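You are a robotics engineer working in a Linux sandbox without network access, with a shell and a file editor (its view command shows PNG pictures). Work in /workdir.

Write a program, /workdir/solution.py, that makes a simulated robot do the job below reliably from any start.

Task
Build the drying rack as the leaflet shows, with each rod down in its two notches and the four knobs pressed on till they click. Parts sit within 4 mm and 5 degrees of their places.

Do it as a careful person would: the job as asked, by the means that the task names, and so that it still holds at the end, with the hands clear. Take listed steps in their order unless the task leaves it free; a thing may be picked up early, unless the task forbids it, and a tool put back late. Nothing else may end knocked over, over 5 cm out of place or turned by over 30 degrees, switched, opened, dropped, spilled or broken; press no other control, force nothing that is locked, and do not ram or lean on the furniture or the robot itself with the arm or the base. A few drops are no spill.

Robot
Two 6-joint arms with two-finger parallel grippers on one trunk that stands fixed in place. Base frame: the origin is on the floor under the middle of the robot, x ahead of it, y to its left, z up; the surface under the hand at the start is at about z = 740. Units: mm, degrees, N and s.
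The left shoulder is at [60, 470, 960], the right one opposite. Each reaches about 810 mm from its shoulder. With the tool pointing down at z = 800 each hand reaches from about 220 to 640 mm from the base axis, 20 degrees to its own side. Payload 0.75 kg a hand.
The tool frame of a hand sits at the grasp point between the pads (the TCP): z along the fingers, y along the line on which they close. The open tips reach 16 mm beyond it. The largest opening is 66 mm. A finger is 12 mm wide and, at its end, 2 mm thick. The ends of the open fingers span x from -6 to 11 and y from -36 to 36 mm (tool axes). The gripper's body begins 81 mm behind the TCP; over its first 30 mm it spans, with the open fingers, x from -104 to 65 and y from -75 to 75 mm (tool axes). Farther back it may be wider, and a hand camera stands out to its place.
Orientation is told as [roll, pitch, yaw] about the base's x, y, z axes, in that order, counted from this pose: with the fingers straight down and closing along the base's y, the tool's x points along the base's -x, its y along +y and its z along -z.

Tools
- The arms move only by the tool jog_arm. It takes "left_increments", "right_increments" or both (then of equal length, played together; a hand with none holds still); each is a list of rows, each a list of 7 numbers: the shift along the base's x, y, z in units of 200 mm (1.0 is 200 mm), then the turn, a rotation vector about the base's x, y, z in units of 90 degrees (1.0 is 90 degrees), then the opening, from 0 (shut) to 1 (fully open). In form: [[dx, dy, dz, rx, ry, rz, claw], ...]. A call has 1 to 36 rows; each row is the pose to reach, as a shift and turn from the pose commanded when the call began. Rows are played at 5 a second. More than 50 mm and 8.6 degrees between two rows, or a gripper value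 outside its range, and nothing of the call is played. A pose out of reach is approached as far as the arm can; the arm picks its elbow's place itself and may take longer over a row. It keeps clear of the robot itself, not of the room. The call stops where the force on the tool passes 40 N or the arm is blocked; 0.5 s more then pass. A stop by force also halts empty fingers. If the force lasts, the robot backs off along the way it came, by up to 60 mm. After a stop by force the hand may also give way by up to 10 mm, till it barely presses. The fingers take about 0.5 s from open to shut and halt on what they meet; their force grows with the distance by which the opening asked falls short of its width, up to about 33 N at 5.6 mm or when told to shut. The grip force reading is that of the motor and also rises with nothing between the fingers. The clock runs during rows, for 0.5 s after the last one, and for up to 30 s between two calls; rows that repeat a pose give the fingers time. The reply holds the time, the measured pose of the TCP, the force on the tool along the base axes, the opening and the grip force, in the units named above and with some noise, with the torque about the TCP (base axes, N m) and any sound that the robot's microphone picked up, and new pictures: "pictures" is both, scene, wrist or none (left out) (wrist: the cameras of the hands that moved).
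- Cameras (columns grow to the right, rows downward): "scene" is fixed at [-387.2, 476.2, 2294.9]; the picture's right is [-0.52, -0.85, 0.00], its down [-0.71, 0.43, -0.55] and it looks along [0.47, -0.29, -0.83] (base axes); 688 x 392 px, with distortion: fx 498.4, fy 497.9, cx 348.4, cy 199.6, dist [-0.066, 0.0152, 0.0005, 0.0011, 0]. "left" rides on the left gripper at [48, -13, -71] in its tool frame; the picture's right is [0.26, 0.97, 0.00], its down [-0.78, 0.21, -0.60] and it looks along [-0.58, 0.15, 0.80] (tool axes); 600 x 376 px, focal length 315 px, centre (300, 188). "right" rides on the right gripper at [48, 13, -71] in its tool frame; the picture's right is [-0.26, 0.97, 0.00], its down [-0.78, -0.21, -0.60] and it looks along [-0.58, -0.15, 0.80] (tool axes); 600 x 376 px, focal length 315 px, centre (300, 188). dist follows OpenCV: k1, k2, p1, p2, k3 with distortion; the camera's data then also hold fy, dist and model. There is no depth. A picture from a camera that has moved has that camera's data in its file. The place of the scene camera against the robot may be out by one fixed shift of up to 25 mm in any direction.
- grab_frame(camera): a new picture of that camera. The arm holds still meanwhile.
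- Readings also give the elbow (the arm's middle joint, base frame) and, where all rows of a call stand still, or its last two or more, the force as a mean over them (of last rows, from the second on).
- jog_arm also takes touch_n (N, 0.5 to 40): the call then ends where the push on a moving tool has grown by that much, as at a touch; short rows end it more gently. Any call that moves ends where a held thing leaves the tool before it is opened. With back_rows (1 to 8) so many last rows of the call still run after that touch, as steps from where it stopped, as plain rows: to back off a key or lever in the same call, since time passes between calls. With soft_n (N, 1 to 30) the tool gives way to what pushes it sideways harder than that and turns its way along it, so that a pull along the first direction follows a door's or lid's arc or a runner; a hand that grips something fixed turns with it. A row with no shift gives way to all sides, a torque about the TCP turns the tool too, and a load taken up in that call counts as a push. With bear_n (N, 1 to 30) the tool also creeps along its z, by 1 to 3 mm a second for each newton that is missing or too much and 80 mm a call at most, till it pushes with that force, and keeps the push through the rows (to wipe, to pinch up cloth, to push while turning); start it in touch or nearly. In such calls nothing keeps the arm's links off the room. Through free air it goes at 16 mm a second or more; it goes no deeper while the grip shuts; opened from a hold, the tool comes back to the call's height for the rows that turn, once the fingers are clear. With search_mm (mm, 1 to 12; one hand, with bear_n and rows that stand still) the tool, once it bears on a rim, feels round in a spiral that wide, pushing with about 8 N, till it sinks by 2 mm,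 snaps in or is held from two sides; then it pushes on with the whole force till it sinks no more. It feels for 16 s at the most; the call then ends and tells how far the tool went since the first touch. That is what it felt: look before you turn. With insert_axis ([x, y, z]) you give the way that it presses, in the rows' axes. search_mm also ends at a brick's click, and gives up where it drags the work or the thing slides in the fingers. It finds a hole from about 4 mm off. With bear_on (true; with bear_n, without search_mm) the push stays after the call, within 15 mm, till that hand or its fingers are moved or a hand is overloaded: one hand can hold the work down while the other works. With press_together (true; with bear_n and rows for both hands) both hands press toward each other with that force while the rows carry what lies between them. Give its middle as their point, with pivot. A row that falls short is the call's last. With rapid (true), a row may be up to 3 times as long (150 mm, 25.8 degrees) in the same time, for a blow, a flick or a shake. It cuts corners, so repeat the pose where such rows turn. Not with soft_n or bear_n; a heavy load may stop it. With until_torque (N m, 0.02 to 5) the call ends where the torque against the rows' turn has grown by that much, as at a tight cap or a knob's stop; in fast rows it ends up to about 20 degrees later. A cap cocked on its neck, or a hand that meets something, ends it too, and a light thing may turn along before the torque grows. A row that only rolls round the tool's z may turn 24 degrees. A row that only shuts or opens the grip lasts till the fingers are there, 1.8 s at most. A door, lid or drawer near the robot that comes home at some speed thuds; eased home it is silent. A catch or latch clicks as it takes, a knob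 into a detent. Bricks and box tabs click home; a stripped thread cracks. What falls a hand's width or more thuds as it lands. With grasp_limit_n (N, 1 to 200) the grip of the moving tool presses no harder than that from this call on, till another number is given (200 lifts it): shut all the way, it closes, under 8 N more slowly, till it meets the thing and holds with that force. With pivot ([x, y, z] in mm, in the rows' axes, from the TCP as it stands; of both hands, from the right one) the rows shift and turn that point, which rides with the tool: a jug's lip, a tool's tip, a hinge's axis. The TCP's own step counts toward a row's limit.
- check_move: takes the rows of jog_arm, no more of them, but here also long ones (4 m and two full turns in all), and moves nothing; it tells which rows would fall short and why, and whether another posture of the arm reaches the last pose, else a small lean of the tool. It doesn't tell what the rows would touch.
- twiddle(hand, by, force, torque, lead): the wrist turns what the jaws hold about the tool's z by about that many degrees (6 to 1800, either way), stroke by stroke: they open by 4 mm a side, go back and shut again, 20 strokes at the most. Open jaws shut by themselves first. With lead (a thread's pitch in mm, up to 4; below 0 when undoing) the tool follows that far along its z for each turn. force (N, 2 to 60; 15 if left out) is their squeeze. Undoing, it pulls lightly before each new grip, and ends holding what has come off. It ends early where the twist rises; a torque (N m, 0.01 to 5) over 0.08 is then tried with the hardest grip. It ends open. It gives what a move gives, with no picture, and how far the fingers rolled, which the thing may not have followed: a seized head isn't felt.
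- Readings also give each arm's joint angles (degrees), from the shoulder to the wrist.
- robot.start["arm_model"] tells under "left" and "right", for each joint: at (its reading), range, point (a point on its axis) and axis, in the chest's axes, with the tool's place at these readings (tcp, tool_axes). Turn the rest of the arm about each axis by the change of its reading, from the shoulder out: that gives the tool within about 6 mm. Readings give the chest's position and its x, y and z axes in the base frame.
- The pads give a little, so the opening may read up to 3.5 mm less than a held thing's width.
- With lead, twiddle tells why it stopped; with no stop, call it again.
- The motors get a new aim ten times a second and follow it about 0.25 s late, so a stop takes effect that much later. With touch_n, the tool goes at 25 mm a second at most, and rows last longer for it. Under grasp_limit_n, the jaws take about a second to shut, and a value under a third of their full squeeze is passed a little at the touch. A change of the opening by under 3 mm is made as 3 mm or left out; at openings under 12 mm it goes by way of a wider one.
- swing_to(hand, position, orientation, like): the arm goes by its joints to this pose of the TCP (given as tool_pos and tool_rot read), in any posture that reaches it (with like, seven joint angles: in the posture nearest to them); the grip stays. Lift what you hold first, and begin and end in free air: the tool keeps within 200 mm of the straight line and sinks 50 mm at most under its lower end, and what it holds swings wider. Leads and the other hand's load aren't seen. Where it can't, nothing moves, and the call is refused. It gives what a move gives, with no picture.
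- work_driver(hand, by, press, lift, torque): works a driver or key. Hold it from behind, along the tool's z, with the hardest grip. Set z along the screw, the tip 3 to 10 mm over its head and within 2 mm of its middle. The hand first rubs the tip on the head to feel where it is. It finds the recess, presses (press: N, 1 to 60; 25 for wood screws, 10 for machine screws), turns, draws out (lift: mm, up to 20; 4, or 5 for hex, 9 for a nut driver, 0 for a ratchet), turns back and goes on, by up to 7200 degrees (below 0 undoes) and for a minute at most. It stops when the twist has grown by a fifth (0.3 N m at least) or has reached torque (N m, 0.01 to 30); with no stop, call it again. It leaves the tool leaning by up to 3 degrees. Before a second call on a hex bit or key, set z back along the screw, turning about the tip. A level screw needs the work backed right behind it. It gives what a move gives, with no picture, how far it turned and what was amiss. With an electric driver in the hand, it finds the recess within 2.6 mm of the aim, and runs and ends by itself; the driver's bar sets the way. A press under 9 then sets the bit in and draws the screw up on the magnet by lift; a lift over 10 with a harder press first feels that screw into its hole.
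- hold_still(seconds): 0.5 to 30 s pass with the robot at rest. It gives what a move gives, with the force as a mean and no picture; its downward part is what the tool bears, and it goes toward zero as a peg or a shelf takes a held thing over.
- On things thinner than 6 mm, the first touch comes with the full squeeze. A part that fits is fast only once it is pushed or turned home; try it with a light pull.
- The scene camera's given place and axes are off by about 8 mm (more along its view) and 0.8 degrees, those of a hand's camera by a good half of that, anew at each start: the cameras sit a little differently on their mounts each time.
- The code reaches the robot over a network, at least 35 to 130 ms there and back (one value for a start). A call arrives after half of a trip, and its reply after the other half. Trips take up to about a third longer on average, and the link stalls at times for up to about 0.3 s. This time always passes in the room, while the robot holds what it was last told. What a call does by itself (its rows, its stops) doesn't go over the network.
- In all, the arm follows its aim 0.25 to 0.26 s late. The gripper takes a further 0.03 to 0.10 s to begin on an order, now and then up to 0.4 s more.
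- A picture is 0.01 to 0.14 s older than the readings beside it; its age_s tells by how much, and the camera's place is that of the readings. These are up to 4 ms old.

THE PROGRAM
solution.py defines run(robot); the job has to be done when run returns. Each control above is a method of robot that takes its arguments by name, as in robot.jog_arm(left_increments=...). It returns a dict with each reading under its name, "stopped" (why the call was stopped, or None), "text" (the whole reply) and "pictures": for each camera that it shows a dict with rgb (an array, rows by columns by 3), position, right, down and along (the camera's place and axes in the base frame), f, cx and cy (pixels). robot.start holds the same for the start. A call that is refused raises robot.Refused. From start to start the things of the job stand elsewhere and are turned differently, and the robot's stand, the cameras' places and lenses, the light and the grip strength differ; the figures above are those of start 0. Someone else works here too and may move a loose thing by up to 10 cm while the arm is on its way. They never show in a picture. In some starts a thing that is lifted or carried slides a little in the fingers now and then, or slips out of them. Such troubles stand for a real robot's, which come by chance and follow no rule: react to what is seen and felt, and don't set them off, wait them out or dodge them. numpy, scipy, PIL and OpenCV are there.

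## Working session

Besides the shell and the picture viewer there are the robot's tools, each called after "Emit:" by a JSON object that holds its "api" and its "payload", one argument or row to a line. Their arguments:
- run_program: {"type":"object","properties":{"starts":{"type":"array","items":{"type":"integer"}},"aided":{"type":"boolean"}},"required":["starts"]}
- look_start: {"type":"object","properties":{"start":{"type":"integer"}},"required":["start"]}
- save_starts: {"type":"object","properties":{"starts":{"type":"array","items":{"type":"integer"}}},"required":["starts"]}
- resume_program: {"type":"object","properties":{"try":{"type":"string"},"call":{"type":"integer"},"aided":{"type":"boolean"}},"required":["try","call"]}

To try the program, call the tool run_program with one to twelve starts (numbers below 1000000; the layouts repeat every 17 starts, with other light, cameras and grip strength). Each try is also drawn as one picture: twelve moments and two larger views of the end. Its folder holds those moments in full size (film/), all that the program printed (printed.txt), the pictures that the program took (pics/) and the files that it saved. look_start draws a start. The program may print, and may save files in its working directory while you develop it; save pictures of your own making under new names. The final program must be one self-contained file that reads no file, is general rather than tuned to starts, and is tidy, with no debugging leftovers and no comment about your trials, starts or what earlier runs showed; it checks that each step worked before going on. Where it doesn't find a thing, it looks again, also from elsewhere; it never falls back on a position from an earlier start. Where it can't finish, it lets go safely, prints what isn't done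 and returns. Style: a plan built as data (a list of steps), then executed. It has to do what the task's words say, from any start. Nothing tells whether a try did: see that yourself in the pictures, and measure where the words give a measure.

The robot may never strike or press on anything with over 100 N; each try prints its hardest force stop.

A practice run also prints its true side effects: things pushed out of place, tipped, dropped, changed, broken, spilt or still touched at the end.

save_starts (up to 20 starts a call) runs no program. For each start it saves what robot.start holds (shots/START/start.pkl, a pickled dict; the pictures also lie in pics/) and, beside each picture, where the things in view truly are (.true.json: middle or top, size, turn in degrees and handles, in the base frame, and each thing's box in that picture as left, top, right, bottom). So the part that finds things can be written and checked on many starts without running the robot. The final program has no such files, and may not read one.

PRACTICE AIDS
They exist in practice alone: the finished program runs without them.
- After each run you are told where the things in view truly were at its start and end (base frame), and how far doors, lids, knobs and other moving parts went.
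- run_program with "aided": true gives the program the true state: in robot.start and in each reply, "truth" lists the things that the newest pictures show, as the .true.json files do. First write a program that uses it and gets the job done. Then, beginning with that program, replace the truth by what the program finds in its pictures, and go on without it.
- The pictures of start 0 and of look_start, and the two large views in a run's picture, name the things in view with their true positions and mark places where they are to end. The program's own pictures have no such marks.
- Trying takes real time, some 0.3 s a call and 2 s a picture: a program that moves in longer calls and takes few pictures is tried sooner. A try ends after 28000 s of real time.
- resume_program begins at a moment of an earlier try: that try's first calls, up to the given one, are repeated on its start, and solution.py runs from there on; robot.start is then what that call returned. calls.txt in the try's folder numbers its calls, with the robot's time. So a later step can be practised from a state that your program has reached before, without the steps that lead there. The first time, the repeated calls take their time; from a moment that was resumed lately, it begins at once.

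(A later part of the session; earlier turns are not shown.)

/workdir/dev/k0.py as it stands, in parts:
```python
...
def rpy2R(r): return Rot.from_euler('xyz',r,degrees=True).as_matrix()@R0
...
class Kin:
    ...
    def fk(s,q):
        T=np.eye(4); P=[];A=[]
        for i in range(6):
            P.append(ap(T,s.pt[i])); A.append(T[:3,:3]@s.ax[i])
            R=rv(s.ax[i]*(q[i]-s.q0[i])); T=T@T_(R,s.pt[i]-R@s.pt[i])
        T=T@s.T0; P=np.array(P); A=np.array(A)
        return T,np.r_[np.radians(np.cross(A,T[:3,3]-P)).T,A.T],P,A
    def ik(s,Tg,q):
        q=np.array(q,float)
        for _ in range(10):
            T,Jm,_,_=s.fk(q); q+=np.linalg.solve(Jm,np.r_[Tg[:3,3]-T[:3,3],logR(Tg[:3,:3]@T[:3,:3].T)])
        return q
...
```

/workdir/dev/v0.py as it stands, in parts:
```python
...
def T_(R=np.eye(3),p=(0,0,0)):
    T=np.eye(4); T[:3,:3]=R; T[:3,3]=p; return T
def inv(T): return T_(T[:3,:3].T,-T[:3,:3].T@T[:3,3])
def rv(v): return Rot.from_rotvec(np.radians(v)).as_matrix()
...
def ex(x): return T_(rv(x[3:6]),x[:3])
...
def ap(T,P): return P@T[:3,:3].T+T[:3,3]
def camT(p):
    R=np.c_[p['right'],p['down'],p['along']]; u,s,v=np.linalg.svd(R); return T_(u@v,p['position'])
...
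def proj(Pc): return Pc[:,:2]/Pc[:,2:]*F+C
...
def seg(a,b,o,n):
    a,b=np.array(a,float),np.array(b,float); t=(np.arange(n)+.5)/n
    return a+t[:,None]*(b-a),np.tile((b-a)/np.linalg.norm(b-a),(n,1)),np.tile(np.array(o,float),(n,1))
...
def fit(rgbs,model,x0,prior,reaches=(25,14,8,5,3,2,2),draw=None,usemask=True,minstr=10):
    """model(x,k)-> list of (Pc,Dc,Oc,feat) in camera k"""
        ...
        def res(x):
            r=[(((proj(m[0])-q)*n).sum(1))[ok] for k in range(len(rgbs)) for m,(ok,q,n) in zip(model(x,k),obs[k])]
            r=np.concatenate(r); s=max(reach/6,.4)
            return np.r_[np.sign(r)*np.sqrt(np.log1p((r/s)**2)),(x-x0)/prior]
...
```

View /workdir/pics/m.png

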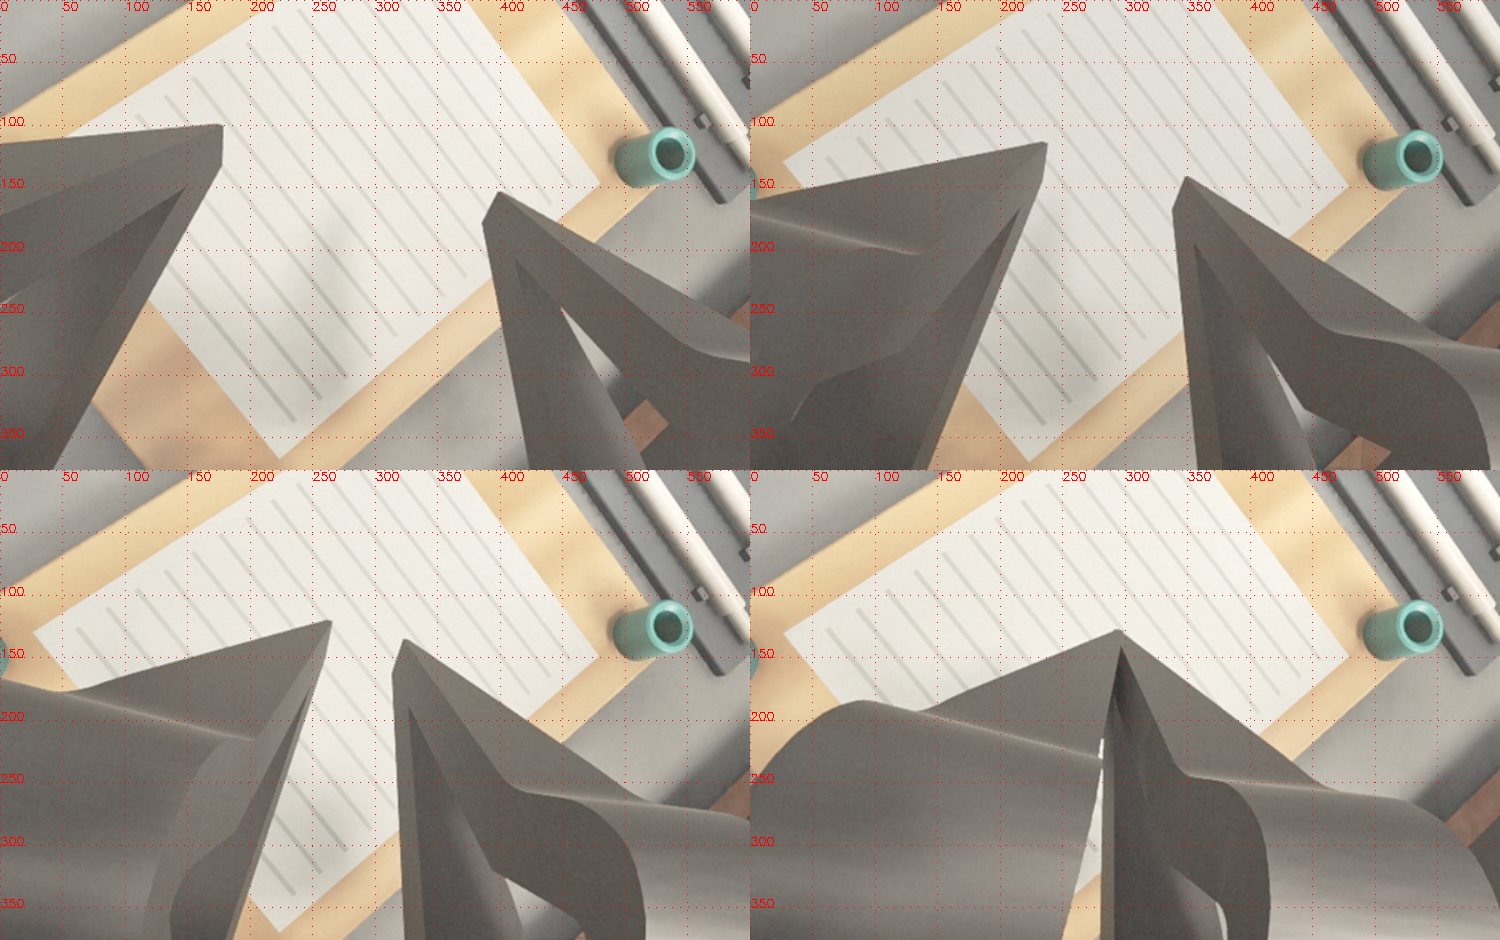

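```bash
cd /workdir/dev; cat > g4.py <<'E'
from k0 import *
np.set_printoptions(suppress=True,linewidth=200,precision=2)
views=[];cams=[]
def mount(p,r,h): return inv(T_(rpy2R(r[h+'_tool_rot']),r[h+'_tool_pos']))@camT(p)
Ms={'left':[],'right':[]}
for i in range(17):
    s=pickle.load(open(f'../shots/{i}/start.pkl','rb'))
    for h in Ms: Ms[h].append(mount(s['pictures'][h],s,h))
M={}
for h in Ms:
    A=np.array(Ms[h]); u,_,v=np.linalg.svd(A.mean(0)[:3,:3]); M[h]=T_(u@v,A.mean(0)[:3,3]); print(h,np.array2string(M[h][:3],precision=4),A[:,:3,3].std(0))
for st in(0,7,26):
    log=pickle.load(open(f'../runs/007_start{st}/log.pkl','rb'))
    for h,i0 in(('left',123),('right',254)):
        cams.append(h)
        for i in range(i0,i0+7,2): views.append((log[i][2]['pictures'][h]['rgb'],log[i-1][2][h+'_finger_gap'],len(cams)-1))
    del log
# clicks, start 7 left
def fp(v,s,g): return np.array([v[0],s*(g/2+v[1]),v[2]])
def r0(x):
    T=inv(M['left']@ex(x[:6])); xa,xb,zt=x[6:9]; Cc=[x[9],x[10],-30]; D=x[11:14]; Hh=x[14:17]; r=[]
    pj=lambda v,s,g:proj(ap(T,fp(v,s,g)[None]))[0]
    for v,s,g,uv in[((xa,0,zt),-1,66,(178,100)),((xb,0,zt),-1,66,(177,132)),((xa,0,zt),1,66,(399,153)),((xb,0,zt),1,66,(386,178)),((xa,0,zt),1,0,(295,127)),((xa,0,zt),1,17,(323,135)),((xb,0,zt),1,17,(314,163)),(D,-1,0,(133,193)),(D,1,0,(467,256)),(D,-1,17,(55,178)),(D,1,17,(520,265)),(Hh,-1,0,(75,186)),(Hh,1,0,(530,266))]: r+=list(pj(v,s,g)-uv)
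    for s,g,uv in[(-1,66,(43,376)),(1,66,(422,376)),(-1,17,(182,376)),(1,17,(318,376))]:
        a,b=pj((xb,0,zt),s,g),pj(Cc,s,g); d=(b-a)/np.linalg.norm(b-a); w=uv-a; r.append(d[0]*w[1]-d[1]*w[0])
    return np.r_[r,x[:3]/3,x[3:6]/.3,(x[8]-16)*3,(xb+6)*3]
x=least_squares(r0,np.r_[np.zeros(6),6,-6,16,-30,0,25,17,-35,30,20,-45]).x; print(x,np.abs(r0(x)).max())
def ct(x,c): return inv(T_(M[cams[c]][:3,:3],M[cams[c]][:3,3]+x[8+6*c:11+6*c])@T_(rv(x[11+6*c:14+6*c])))
def model(x,k):
    xa,xb,zt,ya,xc,yc,xd,yd=x[:8]; _,g,c=views[k]; T=ct(x,c); cy=M[cams[c]][1,3]; L=[]
    for s in(-1,1):
        A,A2,B,Cc,D=[fp(v,s,g) for v in((xa,0,zt),(xa,ya,zt),(xb,0,zt),(xc,yc,-30),(xd,yd,-25))]
        L.append(seg(A2+(D-A2)*.05,D,(.3,s,.6),14))
        if s*cy<g/2-6: L+=[seg(B+(Cc-B)*.05,Cc,(0,-s,0),16),seg(A+(B-A)*.1,B+(A-B)*.1,(0,-s,0),5)]
    return [(ap(T,a),b@T[:3,:3].T,c@T[:3,:3].T,'dark') for a,b,c in L]
t=(x[8]+25)/(x[8]-x[13])
x0=np.r_[x[6:9],2,x[9:11],x[6]+(x[11]-x[6])*t,2+(x[12]-2)*t,np.zeros(6*len(cams))]
x,sd=fit([v[0] for v in views],model,x0,np.r_[1,1,.3,1,5,2,5,5,np.tile([3,3,3,.3,.3,.3],len(cams))],reaches=(25,20,12,6,3,2),usemask=False,minstr=15)
print(x[:8],sd[:8]); print(x[8:].reshape(-1,6)); print(sd[8:14])
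E
timeout 500 python3 g4.py
```

```text
left [[  0.256   -0.7755  -0.5772  48.1022]
 [  0.9667   0.2055   0.1527 -13.0544]
 [  0.0002  -0.597    0.8022 -70.7451]] [0.77 0.69 0.15]
right [[ -0.2561  -0.7754  -0.5773  48.066 ]
 [  0.9667  -0.2056  -0.1527  12.8599]
 [ -0.0003  -0.5971   0.8021 -71.3498]] [0.37 0.43 0.18]
[  3.06   2.34   5.57  -0.06  -0.22   0.41   4.04  -5.95  15.96 -24.08   4.88  17.05  22.05 -38.33  21.74  24.81 -43.71] 2.5357996982584154
n 1339 med 0.09076088338319943
[  4.92  -4.89  15.95   1.99 -21.2    4.47  13.25  19.77] [0.61 0.61 0.29 0.1  0.62 0.04 0.61 0.15]
[[-0.51  0.3  -2.2  -0.12  0.34 -0.07]
 [-1.71 -3.03 -0.25  0.27 -0.08  0.42]
 [-3.63  3.22  2.14  0.26  0.49  0.35]
 [-8.29  0.42  7.16 -0.05  0.08  0.27]
 [-3.27 -2.91  2.31  0.02 -0.01 -0.6 ]
 [-0.79  0.43 -8.35 -0.68 -0.14 -0.07]]
[0.62 0.11 0.31 0.12 0.07 0.03]
```

```bash
cd /workdir/dev; cat > p1.py <<'E'
"""Builds the drying rack: posts, rails, knobs and rods, in the leaflet's order.

The joints' readings are some degrees off, so one filter estimates both arms' errors and
the poses of all parts from their outlines in the hand cameras. One hand fits a part
while the other watches it from the side.
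"""
import itertools
from collections import namedtuple

import cv2
import numpy as np
from scipy.spatial.transform import Rotation

HANDS = ("left", "right")
OTHER = {"left": "right", "right": "left"}
SIDE = {"left": 1, "right": -1}
X, Y, Z = np.eye(3)
TABLE = 740.0


# ---------------------------------------------------------------- geometry (mm, degrees)

def unit(v):
    v = np.asarray(v, float)
    return v / (np.linalg.norm(v, axis=-1, keepdims=True) + 1e-12)


def norm(v):
    return float(np.linalg.norm(v))


def turn(vector):
    """The rotation matrix of a rotation vector."""
    return cv2.Rodrigues(np.radians(np.asarray(vector, float)))[0]


def turn_of(rotation):
    return np.degrees(Rotation.from_matrix(rotation).as_rotvec())


def angle(a, b):
    return float(np.degrees(np.arctan2(norm(np.cross(a, b)), np.dot(a, b))))


def turn_between(a, b):
    return unit(np.cross(a, b)) * angle(a, b)


def heading(degrees):
    return np.array([np.cos(np.radians(degrees)), np.sin(np.radians(degrees)), 0.0])


def bearing(v):
    return float(np.degrees(np.arctan2(v[1], v[0])))


def pose(position=(0, 0, 0), rotation=np.eye(3)):
    out = np.eye(4)
    out[:3, :3], out[:3, 3] = rotation, position
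    return out


def upright(axis, position=(0, 0, 0)):
    """A pose whose z is this axis."""
    z = unit(axis)
    y = unit(np.cross(z, X if abs(z[0]) < 0.8 else Y))
    return pose(position, np.column_stack([np.cross(y, z), y, z]))


def inverse(frame):
    return pose(-frame[:3, :3].T @ frame[:3, 3], frame[:3, :3].T)


def place(frame, points):
    return np.asarray(points, float) @ frame[:3, :3].T + frame[:3, 3]


def nudge(frame, step):
    """The frame shifted by step[:3] and turned about its own origin by step[3:]."""
    return pose(frame[:3, 3] + step[:3], turn(step[3:]) @ frame[:3, :3])


def shifted(frame, shift):
    return pose(frame[:3, 3] + shift, frame[:3, :3])


def swung(frame, vector, centre):
    rotation = turn(vector)
    return pose(centre + rotation @ (frame[:3, 3] - centre), rotation @ frame[:3, :3])


def step_to(start, end):
    return np.r_[end[:3, 3] - start[:3, 3], turn_of(end[:3, :3] @ start[:3, :3].T)]


def lever(arm):
    """Carries a small step of a frame over to a point that lies this far from it."""
    out = np.eye(6)
    out[:3, 3:] = np.radians([[0, arm[2], -arm[1]], [-arm[2], 0, arm[0]], [arm[1], -arm[0], 0]])
    return out


def in_axes(frame):
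    """Carries a small step from a frame's axes over to those of its parent."""
    return np.kron(np.eye(2), frame[:3, :3])


def orthonormal(rotation):
    u, _, v = np.linalg.svd(rotation)
    return u @ v


# ---------------------------------------------------------------- the parts' shapes

WOOD, TEAL, WHITE, LIGHT, DARK = range(5)
Edges = namedtuple("Edges", "point along outward tone")
Solid = namedtuple("Solid", "low high round tone")


def joined(pieces):
    if not pieces:
        return Edges(np.zeros((0, 3)), np.zeros((0, 3)), np.zeros((0, 3)), np.zeros(0, int))
    return Edges(*map(np.concatenate, zip(*pieces)))


def line(a, b, outward, tone, spacing):
    a, b = np.asarray(a, float), np.asarray(b, float)
    n = max(1, int(round(norm(b - a) / spacing)))
    points = a + np.outer((np.arange(n) + 0.5) / n, b - a)
    return Edges(points, np.tile(unit(b - a), (n, 1)), np.tile(outward, (n, 1)), np.full(n, tone))


def ring(radius, spacing):
    n = max(12, int(2 * np.pi * radius / spacing))
    at = np.arange(n) * 2 * np.pi / n
    radial = np.column_stack([np.cos(at), np.sin(at), np.zeros(n)])
    return radial, np.cross(Z, radial)


def lathe_outline(profile, tone, centre, eye, spacing):
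    """The outline, seen from eye, of a profile of (radius, height) spun about z."""
    seen_from = eye - centre
    off_axis = max(norm(seen_from[:2]), 1e-6)
    normals = [unit([z1 - z0, r0 - r1]) for (r0, z0), (r1, z1) in zip(profile, profile[1:])]
    pieces = []
    for (r0, z0), (r1, z1) in zip(profile, profile[1:]):
        if z1 - z0 > 1.5:
            cosine = (r0 + (r1 - r0) / (z1 - z0) * (seen_from[2] - z0)) / off_axis
            for side in (-1, 1) if abs(cosine) < 1 else ():
                out = heading(bearing(seen_from) + side * np.degrees(np.arccos(cosine)))
                pieces.append(line(centre + out * r0 + Z * z0, centre + out * r1 + Z * z1,
                                   out, tone, spacing))
    for (r, z), below, above in zip(profile[1:], normals, normals[1:]):
        if below[0] * above[1] - below[1] * above[0] > 0:
            radial, along = ring(r, spacing / 2)
            sight = np.column_stack([radial @ seen_from - r, np.full(len(radial), seen_from[2] - z)])
            rim = (sight @ below > 0) != (sight @ above > 0)
            mean = below + above
            pieces.append(Edges((centre + radial * r + Z * z)[rim], along[rim],
                                (radial * mean[0] + Z * mean[1])[rim], np.full(rim.sum(), tone)))
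    return pieces


def prism_outline(profile, half_width, tone, eye, spacing, creases=False):
    """The outline of an anticlockwise profile of (x, z) drawn out along y."""
    corners = [np.array([x, 0.0, z]) for x, z in profile]
    ends = list(zip(corners, corners[1:] + corners[:1]))
    normals = [unit(np.cross(Y, b - a)) for a, b in ends]
    facing = [n @ (eye - a) > 0 for n, (a, _) in zip(normals, ends)]
    pieces = []
    for i, (a, b) in enumerate(ends):
        for side in (-1, 1):
            shift = side * half_width * Y
            if facing[i] != (side * eye[1] > half_width):
                pieces.append(line(a + shift, b + shift, normals[i] + side * Y, tone, spacing))
            elif creases and facing[i] and normals[i][2] > 0.99 and norm(b - a) > 10:
                pieces.append(line(a + shift, b + shift, side * Y, LIGHT, spacing))
        convex = np.cross(normals[i], normals[i - 1])[1] > 0
        if convex and facing[i] != facing[i - 1]:
            pieces.append(line(a - half_width * Y, a + half_width * Y,
                               normals[i] + normals[i - 1], tone, spacing / 2))
    return pieces


def cylinder(radius, z0, z1, tone, x=0.0, y=0.0):
    return Solid(np.array([x - radius, y - radius, z0]), np.array([x + radius, y + radius, z1]),
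                 True, tone)


def box(low, high, tone):
    return Solid(np.array(low, float), np.array(high, float), False, tone)


def entry(solid, eye, rays):
    """How far along each ray the solid begins, in ray lengths; infinite for a miss."""
    rays = np.where(np.abs(rays) < 1e-9, 1e-9, rays)
    a, b = (solid.low - eye) / rays, (solid.high - eye) / rays
    near, far = np.minimum(a, b).max(1), np.maximum(a, b).min(1)
    if solid.round:
        off = eye[:2] - (solid.low + solid.high)[:2] / 2
        square = (rays[:, :2] ** 2).sum(1)
        middle = -(rays[:, :2] @ off) / square
        half = middle ** 2 - (off @ off - ((solid.high - solid.low)[0] / 2) ** 2) / square
        root = np.sqrt(np.maximum(half, 0))
        near, far = np.maximum(near, middle - root), np.minimum(far, middle + root)
        far = np.where(half > 0, far, -np.inf)
    return np.where((near < far) & (far > 0), near, np.inf)


def distance(solid, points):
    off = np.abs(points - (solid.low + solid.high) / 2)
    half = (solid.high - solid.low) / 2
    if solid.round:
        off = np.column_stack([np.hypot(off[:, 0], off[:, 1]), off[:, 2]])
        half = half[1:]
    off = off - half
    return np.linalg.norm(np.maximum(off, 0), axis=1) + np.minimum(off.max(1), 0)


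class Turned:
    """A round part; its z is its axis and its origin its middle."""
    round = True

    def __init__(self, name, tone, profile, solids):
        self.name, self.tone, self.profile = name, tone, profile
        self.solids = [cylinder(*s, tone) for s in solids]
        self.radius = max(r for r, _ in profile)
        self.length = profile[-1][1] - profile[0][1]
        self.axis = Z

    def outline(self, eye, spacing):
        return joined(lathe_outline(self.profile, self.tone, np.zeros(3), eye, spacing))


class Rail:
    """Its x runs along it, its z points out of the notches, its origin is its middle."""
    name, tone, round, radius, length, axis = "rail", WOOD, False, 10.0, 208.0, X
    NOTCHES = (-64.0, -32.0, 0.0, 32.0, 64.0)
    HOLES = (-90.0, 90.0)
    NOTCH = ((6.4, 10), (4.4, 8), (4.4, 4), (2.2, 1.1), (-2.2, 1.1), (-4.4, 4), (-4.4, 8), (-6.4, 10))

    def __init__(self):
        notches = [(at + x, z) for at in self.NOTCHES[::-1] for x, z in self.NOTCH]
        self.profile = [(-104, -10), (104, -10), (104, 10)] + notches + [(-104, 10)]
        walls = [-104] + [at + x for at in self.NOTCHES for x in (-4.8, 4.8)] + [104]
        self.solids = [box((-104, -10, -10), (104, 10, 1), WOOD)]
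        self.solids += [box((a, -10, 1), (b, 10, 10), WOOD) for a, b in zip(walls[::2], walls[1::2])]

    def outline(self, eye, spacing):
        pieces = prism_outline(self.profile, 10.0, WOOD, eye, spacing, creases=True)
        if abs(eye[2]) > 10 + 0.25 * norm(eye):
            radial, along = ring(4.9, spacing / 2)
            for at in self.HOLES:
                centre = X * at + Z * 10 * np.sign(eye[2])
                pieces.append(Edges(centre + 4.9 * radial, along, -radial, np.full(len(radial), LIGHT)))
        return joined(pieces)


class Base:
    """Its origin lies on the table under its middle, its y runs along its long side."""
    name, tone, round, radius, length, axis = "base", WOOD, False, 108.0, 300.0, Y
    TOP, RIM = 18.0, 40.0
    SOCKETS = [np.array([x, y, 0.0]) for x in (-90, 90) for y in (-130, 130)]
    SOCKET = [(0, 18), (13, 18), (13, 39), (12, 40), (0, 40)]

    def __init__(self):
        self.solids = [box((-107.5, -149.5, 0), (107.5, 149.5, 17.5), WOOD)]
        self.solids += [cylinder(13, 18, 39.5, TEAL, *at[:2]) for at in self.SOCKETS]

    def outline(self, eye, spacing):
        pieces = []
        for a, b, tray, board in ((X, Y, (85, 105), (108, 150)), (Y, X, (105, 85), (150, 108))):
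            for side in (-1, 1):
                middle = side * a * tray[0] + Z * self.TOP
                pieces.append(line(middle - b * tray[1], middle + b * tray[1], side * a, WHITE, spacing))
                if side * eye @ a < board[0]:
                    middle = side * a * (board[0] - 0.6) + Z * (self.TOP - 0.6)
                    half = b * (board[1] - 5)
                    pieces.append(line(middle - half, middle + half, side * a + Z, WOOD, 2 * spacing))
        for at in self.SOCKETS:
            pieces += lathe_outline(self.SOCKET, TEAL, at, eye, spacing)
        return joined(pieces)


BASE, RAIL = Base(), Rail()
POST = Turned("post", WOOD,
              [(0, -95), (7, -95), (8, -94), (8, 65), (4.45, 65), (4.45, 92), (2.5, 95), (0, 95)],
              [(8, -95, 65), (4.4, 65, 93.5)])
ROD = Turned("rod", LIGHT,
             [(0, -142), (3.2, -142), (4, -141.2), (4, -119), (5, -119), (6, -118), (6, 118),
              (5, 119), (4, 119), (4, 141.2), (3.2, 142), (0, 142)],
             [(6, -118.5, 118.5), (4, -141.5, 141.5)])
KNOB = Turned("knob", TEAL, [(0, -10.5), (11, -10.5), (11, 6.5), (8.5, 10.5), (0, 10.5)],
              [(11, -10.5, 6.5), (8.5, 6.5, 10.5)])


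def finger_point(corner, side, gap):
    return np.array([corner[0], side * (gap / 2 + corner[1]), corner[2]])


# A finger's corners as (x, y beyond its pad, z) in the tool's frame.
TIP_FRONT, TIP_OUTER, TIP_BACK = (7.7, 0, 16), (7.7, 2, 16), (-2.1, 0, 16)
ROOT_BACK, ROOT_OUTER = (-18.4, 4.5, -30), (16.0, 19.8, -25)
FINGER_HULLS = ([TIP_FRONT, TIP_OUTER, TIP_BACK, (19, 26, -39), (19, 5, -39), (-28, 7, -56), (-28, 34, -56)],
                [(19, 26, -39), (19, 5, -39), (24.5, 5, -44), (24.5, 28, -44), (22, 7, -58),
                 (22, 36, -58), (-28, 7, -56), (-28, 34, -56)])


def finger_outline(gap, eye):
    pieces = []
    for side in (-1, 1):
        front, outer, back, root, root_outer = (
            finger_point(c, side, gap) for c in (TIP_FRONT, TIP_OUTER, TIP_BACK, ROOT_BACK, ROOT_OUTER))
        pieces.append(line(outer, root_outer, np.array([0.3, side, 0.6]), DARK, 2.0))
        if side * eye[1] < gap / 2 - 6:
            pieces.append(line(back, root, -side * Y, DARK, 2.0))
            pieces.append(line(front - X, back + X, -side * Y, DARK, 1.0))
    return joined(pieces)


# ---------------------------------------------------------------- pictures

class Picture:
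    """One picture with its camera's optics, split into the tones that outlines show in."""

    def __init__(self, shot):
        self.frame = pose(shot["position"], orthonormal(np.column_stack(
            [shot["right"], shot["down"], shot["along"]])))
        self.focal = np.array([shot["f"], shot.get("fy", shot["f"])])
        self.centre = np.array([shot["cx"], shot["cy"]]) - 0.5
        self.rgb = np.asarray(shot["rgb"])
        if shot.get("dist") is not None:
            optics = pose()[:3, :3]
            optics[0, 0], optics[1, 1], optics[:2, 2] = *self.focal, self.centre
            self.rgb = cv2.undistort(self.rgb, optics, np.asarray(shot["dist"], float))
        self.size = np.array(self.rgb.shape[1::-1])
        colour = self.rgb.astype(np.float32)
        sample = colour[::4, ::4].reshape(-1, 3)
        grey = sample[(np.ptp(sample, axis=1) < 0.22 * sample.max(1)) & (sample.max(1) > 60)]
        if len(grey) > 300:
            colour /= np.median(grey / grey.mean(1, keepdims=True), axis=0)
        red, green, blue = cv2.split(colour)
        light = (red + green + blue) / 3
        self.tones = [red - blue, green - red, blue - 0.5 * red, light, -light]
        red, green, blue = cv2.split(cv2.GaussianBlur(colour, (0, 0), 1.0))
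        self.light = (red + green + blue) / 3
        wood = np.minimum((red - blue) / (self.light + 25) - 0.2, 2 * (green / (red + 5) - 0.56))
        self.wood = np.clip(wood / 0.08, -1, 1)
        self.teal = np.clip(((green - red) / (self.light + 25) - 0.15) / 0.06, -1, 1)
        self.free = np.ones(self.rgb.shape[:2], np.uint8)

    def pixels(self, points):
        """Where points, given in the camera's frame, are seen."""
        return points[..., :2] / np.maximum(points[..., 2:], 1.0) * self.focal + self.centre

    def rays(self, pixels):
        flat = (np.asarray(pixels, float) - self.centre) / self.focal
        return unit(np.concatenate([flat, np.ones_like(flat[..., :1])], axis=-1))

    def read(self, image, pixels):
        grid = pixels.astype(np.float32)
        return cv2.remap(image, grid[..., 0], grid[..., 1], cv2.INTER_LINEAR,
                         borderMode=cv2.BORDER_REPLICATE)

    def inside(self, pixels, border=4):
        return ((pixels > border) & (pixels < self.size - 1 - border)).all(-1)

    def shows(self, pixels):
        at = np.clip(pixels, 0, self.size - 1).astype(int)
        return self.inside(pixels) & (self.free[at[..., 1], at[..., 0]] > 0)

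    def cover(self, hulls, margin):
        """Marks what these convex things, given in the camera's frame, hide."""
        for hull in hulls:
            hull = hull[hull[:, 2] > 0.5]
            if len(hull) > 2:
                shape = cv2.convexHull(np.clip(self.pixels(hull), -2e4, 2e4).astype(np.int32))
                cv2.fillConvexPoly(self.free, shape, 0)
                cv2.polylines(self.free, [shape], True, 0, int(2 * margin + 1))

    def find_edges(self, pixels, normals, tones, reach):
        """For each pixel, how far along its normal its tone drops off, and by how much."""
        steps = np.arange(-np.ceil(reach.max()) - 2, np.ceil(reach.max()) + 2.1, 0.5)
        across = normals[:, ::-1] * [-1, 1]
        profile = np.zeros((len(pixels), len(steps)))
        for tone in np.unique(tones):
            rows = tones == tone
            grid = pixels[rows, None] + steps[:, None] * normals[rows, None]
            profile[rows] = sum(self.read(self.tones[tone], grid + k * across[rows, None])
                                for k in (-1, 0, 1)) / 3
        drop = (profile[:, :-4] + profile[:, 1:-3] - profile[:, 3:-1] - profile[:, 4:]) / 2
        steps = steps[3:-3]
        before, here, after = drop[:, :-2], drop[:, 1:-1], drop[:, 2:]
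        peaks = (here >= before) & (here > after) & (np.abs(steps) <= reach[:, None])
        merit = peaks * np.sqrt(np.maximum(here, 0)) * np.exp(-0.5 * (steps / reach[:, None]) ** 2)
        best = np.arange(len(pixels)), merit.argmax(1)
        a, b, c = before[best], here[best], after[best]
        found = merit[best] > 0
        return steps[best[1]] + found * 0.25 * (a - c) / np.minimum(a - 2 * b + c, -1e-6), b * found
E
cat > c1.py <<'E'
# per-view camera pose against the base, for the study of the arms' errors
import pickle,sys
from p1 import *
from k0 import rpy2R,J
np.set_printoptions(suppress=True,linewidth=200,precision=2)
g=lambda a,b,n:np.linspace(a,b,n)
tray=[(x,y,18) for x in(-78,-40,0,40,78) for y in(-98,-50,0,50,98)]
wood=[(s*97,y,18) for s in(-1,1) for y in g(-100,100,9)]+[(x,s*y,18) for s in(-1,1) for y in(112,143) for x in g(-60,60,5)]
outs=[(s*122,y,9) for s in(-1,1) for y in g(-130,130,7)]+[(x,s*164,9) for s in(-1,1) for x in g(-90,90,5)]
teal=[at+[a,b,38] for at in BASE.SOCKETS for a,b in((10,0),(-10,0),(0,10),(0,-10))]
PW=np.array(tray+wood+outs,float); WW=np.r_[-np.ones(len(tray)),1.5*np.ones(len(wood)),-.7*np.ones(len(outs))]; PT=np.array(teal)
def coarse(pic,cam,B,sd):
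    rs=np.random.RandomState(0); mu=np.zeros(6); C=np.diag(sd**2)
    for it in range(5):
        wood=cv2.GaussianBlur(pic.wood,(0,0),5-it); teal=cv2.GaussianBlur(pic.teal,(0,0),5-it)
        d=rs.multivariate_normal(mu,C,800); R=Rotation.from_rotvec(np.radians(d[:,3:])).as_matrix()@cam[:3,:3]; sc=-.5*((d/sd)**2).sum(1)
        for P,im,w in((PW,wood,WW),(PT,teal,np.ones(len(PT)))):
            uv=pic.pixels((place(B,P)[None]-(cam[:3,3]+d[:,:3])[:,None])@R); sc+=((pic.read(im,uv)*pic.shows(uv))*w).sum(1)
        e=d[np.argsort(-sc)[:50]]; mu=e.mean(0); C=np.cov(e.T)*1.3
    return nudge(cam,mu)
def refine(pic,cam,B,sd):
    c0=cam
    for reach in(14,9,6,4,2.5,2,2):
        eye=(inverse(B)@cam)[:3,3]; E=BASE.outline(eye,norm(eye)/55); rel=inverse(cam)@B
        ray=E.point-eye; n=unit(np.cross(ray,E.along)); n*=np.sign((n*E.outward).sum(1))[:,None]; ok=np.ones(len(n),bool)
        for s in BASE.solids:
            t=entry(s,eye,ray+.8*n); ok&=(t>.98)&~(np.isfinite(t)&(E.tone==s.tone))
        P=place(rel,E.point); uv=pic.pixels(P); nc=n@rel[:3,:3].T; ni=unit(nc[:,:2]); ok&=pic.shows(uv)&(P[:,2]>20)
        if ok.sum()<30: return None
        P,uv,nc,ni=P[ok],uv[ok],nc[ok],ni[ok]; d,st=pic.find_edges(uv,ni,E.tone[ok],np.full(len(uv),float(reach)))
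        gw=(nc*(pic.focal[0]/P[:,2]/np.linalg.norm(nc[:,:2],axis=1))[:,None])@cam[:3,:3].T
        Jm=np.c_[-gw,-np.radians(np.cross(P@cam[:3,:3].T,gw)),E.tone[ok]==WHITE,E.tone[ok]==TEAL,E.tone[ok]==WOOD]; x=np.zeros(9); pr=np.diag(np.r_[1/sd**2,10,10,10])
        for k in range(3):
            w=(st>8)/(1+((d-Jm@x)/max(.4,reach/5))**2)**2/.3**2; H=Jm.T@(Jm*w[:,None]); x=np.linalg.solve(H+pr,Jm.T@(w*d))
        cam=nudge(cam,x[:6])
    r=d-Jm@x; return cam,np.linalg.inv(H+pr)[:6,:6],((abs(r)<1)&(st>8)).mean(),len(r),x[6:]
if __name__=='__main__':
  out={}
  for st in(0,7,26):
    log=pickle.load(open(f'../runs/007_start{st}/log.pkl','rb')); t=[t for t in log[0][2]['truth'] if t['name']=='rack base'][0]
    B=pose(t['centre'][:2]+[740],turn([0,0,t['yaw']+90]))
    for h in HANDS:
        L=[];Ms=[]
        for i,(n,k,r) in enumerate(log):
            if i and h in r.get('pictures',{}):
                rr=log[i-1][2]; pic=Picture(r['pictures'][h]); tool=pose(rr[h+'_tool_pos'],rpy2R(rr[h+'_tool_rot'])); M=inverse(tool)@pic.frame; Ms.append(M)
                pic.cover([place(inverse(M),[finger_point(c,s,rr[h+'_finger_gap']) for c in hull]) for hull in FINGER_HULLS for s in(-1,1)],22)
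                sd=np.array([7,7,7,2.5,2.5,2.5]); res=refine(pic,coarse(pic,pic.frame,B,sd),B,sd*2)
                if res and res[2]>.75: L.append(dict(i=i,q=np.array(rr[h+'_joint angles'])[J],tool=tool,given=pic.frame,cam=res[0],cov=res[1],frac=res[2],n=res[3],bias=res[4],prev=log[i-1][0]))
        Ms=np.array(Ms); print(st,h,len(L),'of',len(Ms),'mount',Ms[:,:3,3].mean(0),Ms[:,:3,3].std(0),'frac',np.mean([l['frac'] for l in L]).round(2),'sd',np.median([np.sqrt(np.diag(l['cov'])) for l in L],0),'bias',np.median([l['bias'] for l in L],0))
        out[st,h]=(L,{k:v for k,v in log[0][2].items() if k!='pictures'},B)
  pickle.dump(out,open('cal.pkl','wb'))
E
time timeout 500 python3 c1.py
```

```text
0 left 49 of 49 mount [ 48.15 -12.89 -71.16] [0.73 0.63 0.29] frac 0.97 sd [0.35 0.3  0.32 0.05 0.08 0.03] bias [ 0.25  0.01 -0.07]
0 right 49 of 49 mount [ 48.1   12.69 -71.45] [0.28 0.41 0.2 ] frac 0.97 sd [0.35 0.37 0.21 0.07 0.07 0.03] bias [ 0.23  0.01 -0.06]
7 left 49 of 49 mount [ 47.68 -12.61 -70.57] [0.56 0.63 0.31] frac 0.97 sd [0.37 0.29 0.26 0.05 0.07 0.03] bias [ 0.11  0.09 -0.03]
7 right 49 of 49 mount [ 47.98  12.69 -71.14] [0.41 0.4  0.23] frac 0.97 sd [0.39 0.28 0.26 0.06 0.08 0.03] bias [ 0.29  0.18 -0.  ]
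26 left 49 of 49 mount [ 47.86 -12.53 -70.53] [0.78 0.69 0.3 ] frac 0.98 sd [0.47 0.32 0.33 0.05 0.09 0.03] bias [0.18 0.04 0.02]
26 right 49 of 49 mount [ 48.    12.74 -71.18] [0.52 0.49 0.22] frac 0.97 sd [0.39 0.27 0.26 0.05 0.08 0.03] bias [ 0.21  0.12 -0.05]
real	0m27.347s
user	0m25.286s
sys	0m0.911s
```

```bash
cd /workdir/dev; cat > c2.py <<'E'
import pickle
from p1 import *
from k0 import Kin
np.set_printoptions(suppress=True,linewidth=220,precision=2)
D=pickle.load(open('cal.pkl','rb'))
def torques(K,q):
    T,Jm,P,A=K.fk(q); W=T[:3,3]-200*T[:3,2]
    ms=[(1,(P[1]+P[2])/2,.8),(2,(P[2]+P[4])/2,.75),(5,T[:3,3]-125*T[:3,2]-12*T[:3,0],.8)]
    return np.array([sum(m*9.81e-3*A[j]@np.cross(c-P[j],-Z) for k,c,m in ms if k>=j) for j in range(6)])
for key,(L,s,B) in D.items():
    h=key[1]; K=Kin(s,h); M0=inverse(L[0]['tool'])@L[0]['given']
    Ms=[inverse(l['tool'])@l['given'] for l in L]; M0=pose(np.mean([m[:3,3] for m in Ms],0),orthonormal(np.mean([m[:3,:3] for m in Ms],0)))
    for l in L: l['qt']=K.ik(l['tool'],l['q']); l['qc']=K.ik(l['given']@inverse(M0),l['q']); l['tau']=torques(K,l['q'])
    print(key,'qt-q',np.std([l['qt']-l['q'] for l in L],0),'qc-q',np.std([l['qc']-l['q'] for l in L],0),'mount rot sd',np.std([step_to(M0,m)[3:] for m in Ms],0))
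    for src in('qt','qc'):
      for name,feat in(('off',lambda l:[]),('off+flex',lambda l:[l['tau']]),('off+flex+play',lambda l:[l['tau'],np.tanh(l['tau']/.05)]),('+sin',lambda l:[l['tau'],np.tanh(l['tau']/.05),np.sin(np.radians(l['q'])),np.cos(np.radians(l['q']))])):
        nf=1+len(feat(L[0])); x=np.zeros(6*nf+9)
        for it in range(3):
            H=np.diag(np.r_[np.full(6*nf,1/2**2),np.full(3,1/25),np.full(3,4),1,1,4]); g=-H@x; R=[]
            for l in L:
                F=np.hstack([np.diag(f) for f in [np.ones(6)]+feat(l)]); T,Jm,_,_=K.fk(l[src]+F@x[:6*nf]); cam=T@nudge(M0,x[6*nf:6*nf+6])
                db=np.r_[x[-3:-1],0,0,0,x[-1]]; meas=nudge(B,db)@inverse(B)@l['cam']
                A=np.c_[lever(cam[:3,3]-T[:3,3])@Jm@F,in_axes(T),-lever(cam[:3,3]-B[:3,3])[:,[0,1,5]]]; r=step_to(cam,meas)
                W=np.linalg.inv(l['cov']*4+np.diag([.5,.5,.5,.1,.1,.1])**2); H=H+A.T@W@A; g=g+A.T@W@r; R.append(r); l['r']=r; l['rq']=np.linalg.solve(lever(cam[:3,3]-T[:3,3])@Jm,r)
            x+=np.linalg.solve(H,g)
        if src=='qt' or name=='off+flex+play': print('  ',src,name,'rms',np.sqrt(np.mean(np.square(R),0)),'joint',np.sqrt(np.mean(np.square([l['rq'] for l in L]),0)))
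        if name=='off+flex+play' and src=='qt': print('      ',x[:6],x[6:12],x[12:18],x[18:])
E
timeout 500 python3 c2.py
```

```text
(0, 'left') qt-q [0.03 0.08 0.14 0.06 0.09 0.07] qc-q [0.04 0.31 0.59 0.07 0.31 0.1 ] mount rot sd [0.04 0.04 0.03]
   qt off rms [0.52 0.55 0.7  0.11 0.11 0.05] joint [0.09 0.37 0.76 0.18 0.44 0.24]
   qt off+flex rms [0.54 0.53 0.65 0.1  0.11 0.04] joint [0.09 0.36 0.75 0.2  0.43 0.25]
   qt off+flex+play rms [0.55 0.53 0.65 0.1  0.11 0.04] joint [0.09 0.36 0.75 0.2  0.43 0.25]
       [ 1.19  0.19 -0.29 -2.94  0.26  0.31] [ 0.   -0.02  0.03  0.54  0.23 -0.03] [ 0.    0.19 -0.29 -0.01 -0.    0.01] [ 2.64  0.29 -0.9  -0.24 -0.11 -0.03 -0.53  0.89 -0.07]
   qt +sin rms [0.54 0.55 0.6  0.1  0.11 0.04] joint [0.09 0.38 0.78 0.19 0.44 0.24]
   qc off+flex+play rms [0.58 0.53 0.67 0.1  0.12 0.04] joint [0.09 0.26 0.54 0.19 0.34 0.23]
(0, 'right') qt-q [0.03 0.04 0.07 0.09 0.06 0.11] qc-q [0.03 0.07 0.11 0.1  0.09 0.1 ] mount rot sd [0.07 0.05 0.03]
   qt off rms [0.92 0.87 0.87 0.16 0.17 0.04] joint [0.23 0.19 0.29 0.45 0.3  0.44]
   qt off+flex rms [0.94 0.86 0.81 0.15 0.17 0.05] joint [0.22 0.19 0.3  0.44 0.29 0.43]
   qt off+flex+play rms [0.95 0.85 0.81 0.15 0.17 0.05] joint [0.22 0.19 0.3  0.44 0.28 0.43]
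       [ 0.28 -0.03  0.01  0.63 -1.37  4.03] [ 0.   -0.01 -0.02  0.31 -0.4   0.19] [ 0.   -0.03  0.01  0.01  0.04 -0.03] [ 1.47 -3.02  0.41 -0.31  0.14  0.28  2.37  2.77  0.44]
   qt +sin rms [0.95 0.82 0.75 0.14 0.16 0.04] joint [0.22 0.2  0.31 0.46 0.28 0.46]
   qc off+flex+play rms [0.98 0.88 0.83 0.15 0.16 0.05] joint [0.22 0.2  0.31 0.44 0.29 0.43]
(7, 'left') qt-q [0.04 0.05 0.06 0.07 0.05 0.09] qc-q [0.06 0.11 0.19 0.17 0.19 0.15] mount rot sd [0.1  0.09 0.05]
   qt off rms [1.04 0.82 0.84 0.17 0.2  0.08] joint [0.17 0.3  0.6  0.36 0.48 0.4 ]
   qt off+flex rms [1.   0.78 0.81 0.16 0.2  0.07] joint [0.17 0.29 0.59 0.36 0.47 0.39]
   qt off+flex+play rms [1.   0.77 0.83 0.16 0.2  0.07] joint [0.17 0.29 0.59 0.36 0.48 0.39]
       [ 0.95  0.07  0.07 -1.38 -2.46 -1.45] [ 0.    0.    0.04  0.08 -0.05  0.05] [ 0.    0.07  0.07 -0.02  0.08  0.  ] [-0.16  2.67  0.73 -0.52  0.42  0.07  0.84 -1.15 -0.44]
   qt +sin rms [0.98 0.59 0.82 0.14 0.2  0.07] joint [0.15 0.31 0.62 0.34 0.48 0.36]
   qc off+flex+play rms [0.97 0.76 0.81 0.16 0.19 0.06] joint [0.17 0.32 0.65 0.33 0.5  0.36]
(7, 'right') qt-q [0.04 0.04 0.05 0.13 0.04 0.14] qc-q [0.05 0.05 0.06 0.33 0.06 0.32] mount rot sd [0.08 0.1  0.04]
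   qt off rms [0.83 0.81 0.81 0.14 0.17 0.08] joint [0.14 0.22 0.4  0.4  0.37 0.42]
   qt off+flex rms [0.81 0.8  0.82 0.14 0.17 0.08] joint [0.14 0.22 0.4  0.42 0.37 0.44]
   qt off+flex+play rms [0.81 0.8  0.82 0.14 0.17 0.08] joint [0.14 0.22 0.4  0.42 0.37 0.44]
       [-0.49 -0.22  0.34  1.16 -0.53 -0.62] [ 0.   -0.01 -0.02  0.02 -0.02  0.68] [ 0.   -0.22  0.34 -0.01 -0.04 -0.09] [-4.75  0.4   6.68 -0.3  -0.09 -0.05  0.3   0.44 -0.07]
   qt +sin rms [0.78 0.79 0.82 0.14 0.17 0.07] joint [0.14 0.21 0.4  0.41 0.37 0.43]
   qc off+flex+play rms [0.82 0.85 0.8  0.15 0.17 0.08] joint [0.14 0.23 0.42 0.44 0.38 0.45]
(26, 'left') qt-q [0.04 0.06 0.11 0.09 0.07 0.1 ] qc-q [0.06 0.1  0.21 0.06 0.09 0.05] mount rot sd [0.09 0.09 0.04]
   qt off rms [1.17 0.8  0.81 0.16 0.2  0.07] joint [0.15 0.35 0.69 0.26 0.52 0.28]
   qt off+flex rms [1.16 0.78 0.79 0.14 0.18 0.08] joint [0.14 0.35 0.69 0.24 0.52 0.27]
   qt off+flex+play rms [1.16 0.77 0.79 0.14 0.18 0.07] joint [0.14 0.35 0.7  0.24 0.52 0.27]
       [ 0.98  0.04 -0.21 -0.28 -2.1   0.83] [ 0.   -0.01  0.04  0.56 -0.53  0.07] [ 0.    0.04 -0.21 -0.01  0.04 -0.03] [ 0.21 -3.22  2.96  0.38 -0.14 -0.03  3.58 -4.37 -0.59]
   qt +sin rms [1.13 0.81 0.78 0.15 0.17 0.07] joint [0.14 0.36 0.71 0.28 0.52 0.32]
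   qc off+flex+play rms [1.13 0.77 0.77 0.13 0.18 0.07] joint [0.14 0.35 0.7  0.2  0.53 0.23]
(26, 'right') qt-q [0.04 0.04 0.07 0.07 0.06 0.07] qc-q [0.04 0.09 0.13 0.17 0.12 0.22] mount rot sd [0.09 0.09 0.04]
   qt off rms [1.5  0.58 0.99 0.11 0.28 0.07] joint [0.17 0.35 0.63 0.24 0.5  0.2 ]
   qt off+flex rms [1.45 0.56 0.95 0.11 0.27 0.07] joint [0.17 0.34 0.6  0.24 0.48 0.19]
   qt off+flex+play rms [1.45 0.56 0.96 0.11 0.27 0.06] joint [0.17 0.34 0.6  0.24 0.49 0.19]
       [-0.87  0.04 -0.04  0.43  2.1   0.58] [ 0.   -0.    0.08 -0.08  0.17  0.62] [ 0.    0.04 -0.04  0.    0.05 -0.08] [ 2.86  0.86 -8.66  0.36 -0.67  0.04 -2.8  -3.63 -0.52]
   qt +sin rms [1.44 0.49 0.91 0.1  0.27 0.06] joint [0.17 0.31 0.54 0.23 0.46 0.18]
   qc off+flex+play rms [1.44 0.54 0.96 0.1  0.27 0.05] joint [0.17 0.31 0.55 0.23 0.47 0.17]
```

```bash
cd /workdir/dev; cat > c3.py <<'E'
import pickle
from p1 import *
from k0 import Kin,rpy2R
np.set_printoptions(suppress=True,linewidth=220,precision=2)
D=pickle.load(open('cal.pkl','rb'))
def match(pic,cam,B):
    eye=(inverse(B)@cam)[:3,3]; E=BASE.outline(eye,norm(eye)/55); rel=inverse(cam)@B
    ray=E.point-eye; n=unit(np.cross(ray,E.along)); n*=np.sign((n*E.outward).sum(1))[:,None]; ok=np.ones(len(n),bool)
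    for s in BASE.solids:
        t=entry(s,eye,ray+.8*n); ok&=(t>.98)&~(np.isfinite(t)&(E.tone==s.tone))
    P=place(rel,E.point); uv=pic.pixels(P); nc=n@rel[:3,:3].T; ni=unit(nc[:,:2]); ok&=pic.shows(uv)&(P[:,2]>20)
    d,st=pic.find_edges(uv,ni,E.tone,np.full(len(uv),2.5)); ok&=(st>8)&(abs(d)<1.5)
    return E.point[ok],P[ok],n[ok],nc[ok],ni[ok],d[ok],E.tone[ok]
for st in(0,7,26):
  log=pickle.load(open(f'../runs/007_start{st}/log.pkl','rb'))
  for h in HANDS:
    L,s,B=D[st,h]; Hs=0;gs=0
    for l in L:
        pic=Picture(log[l['i']][2]['pictures'][h]); M=inverse(l['tool'])@pic.frame; gap=log[l['i']-1][2][h+'_finger_gap']
        pic.cover([place(inverse(M),[finger_point(c,s_,gap) for c in hull]) for hull in FINGER_HULLS for s_ in(-1,1)],22)
        Pl,P,n,nc,ni,d,tone=match(pic,l['cam'],B); k=pic.focal[0]/P[:,2]/np.linalg.norm(nc[:,:2],axis=1); gc=nc*k[:,None]; gl=n*k[:,None]
        xy=P[:,:2]/P[:,2:]; rad=(xy*ni).sum(1)*315
        Jp=np.c_[gc,np.cross(P,gc)]; W,T,Wo=tone==WHITE,tone==TEAL,tone==WOOD; sg=np.sign(Pl)
        G=np.c_[rad/100,ni,rad*(xy**2).sum(1)/100,W,T,Wo,W*gl[:,2],W*gl[:,0]*sg[:,0],W*gl[:,1]*sg[:,1],T*gl[:,2]*(Pl[:,2]>35),Wo*gl[:,2],Wo*(gl*sg)[:,:2].sum(1)]
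        w=1/(1+(d/.5)**2); Q=np.linalg.qr(Jp*w[:,None])[0]; Gw=G*w[:,None]; Gw-=Q@(Q.T@Gw); Hs=Hs+Gw.T@Gw; gs=gs+Gw.T@(d*w)
    print(st,h,np.linalg.solve(Hs+np.eye(13)*.01,gs))
print('f%, cx, cy, k1%, bias white/teal/wood, tray z,x,y, socket top, wood z, wood out'); print(.3*np.sqrt(np.diag(np.linalg.inv(Hs))))
E
timeout 500 python3 c3.py
```

```text
0 left [-0.09  0.05 -0.4  -0.03 -0.25 -0.09 -0.    0.71  0.31  0.34  0.5  -0.08  0.23]
0 right [-0.18  0.04 -0.69  0.08 -0.35 -0.11 -0.09  0.79  0.45  0.46  0.56 -0.15  0.39]
7 left [-0.2  -0.05 -0.53  0.03 -0.26 -0.    0.15  0.33  0.37  0.37  0.16 -0.48  0.23]
7 right [-0.27  0.26 -0.77 -0.18 -0.18 -0.01  0.1   0.78  0.23  0.27  0.51 -0.07  0.24]
26 left [-0.23  0.   -0.62 -0.06 -0.25 -0.08  0.1   0.59  0.36  0.34  0.48 -0.48  0.44]
26 right [-0.19 -0.04 -1.23  0.08 -0.23 -0.03 -0.04  0.89  0.32  0.32  0.64 -0.09  0.38]
f%, cx, cy, k1%, bias white/teal/wood, tray z,x,y, socket top, wood z, wood out
[0.08 0.09 0.25 0.05 0.04 0.01 0.04 0.04 0.04 0.04 0.05 0.06 0.04]
```

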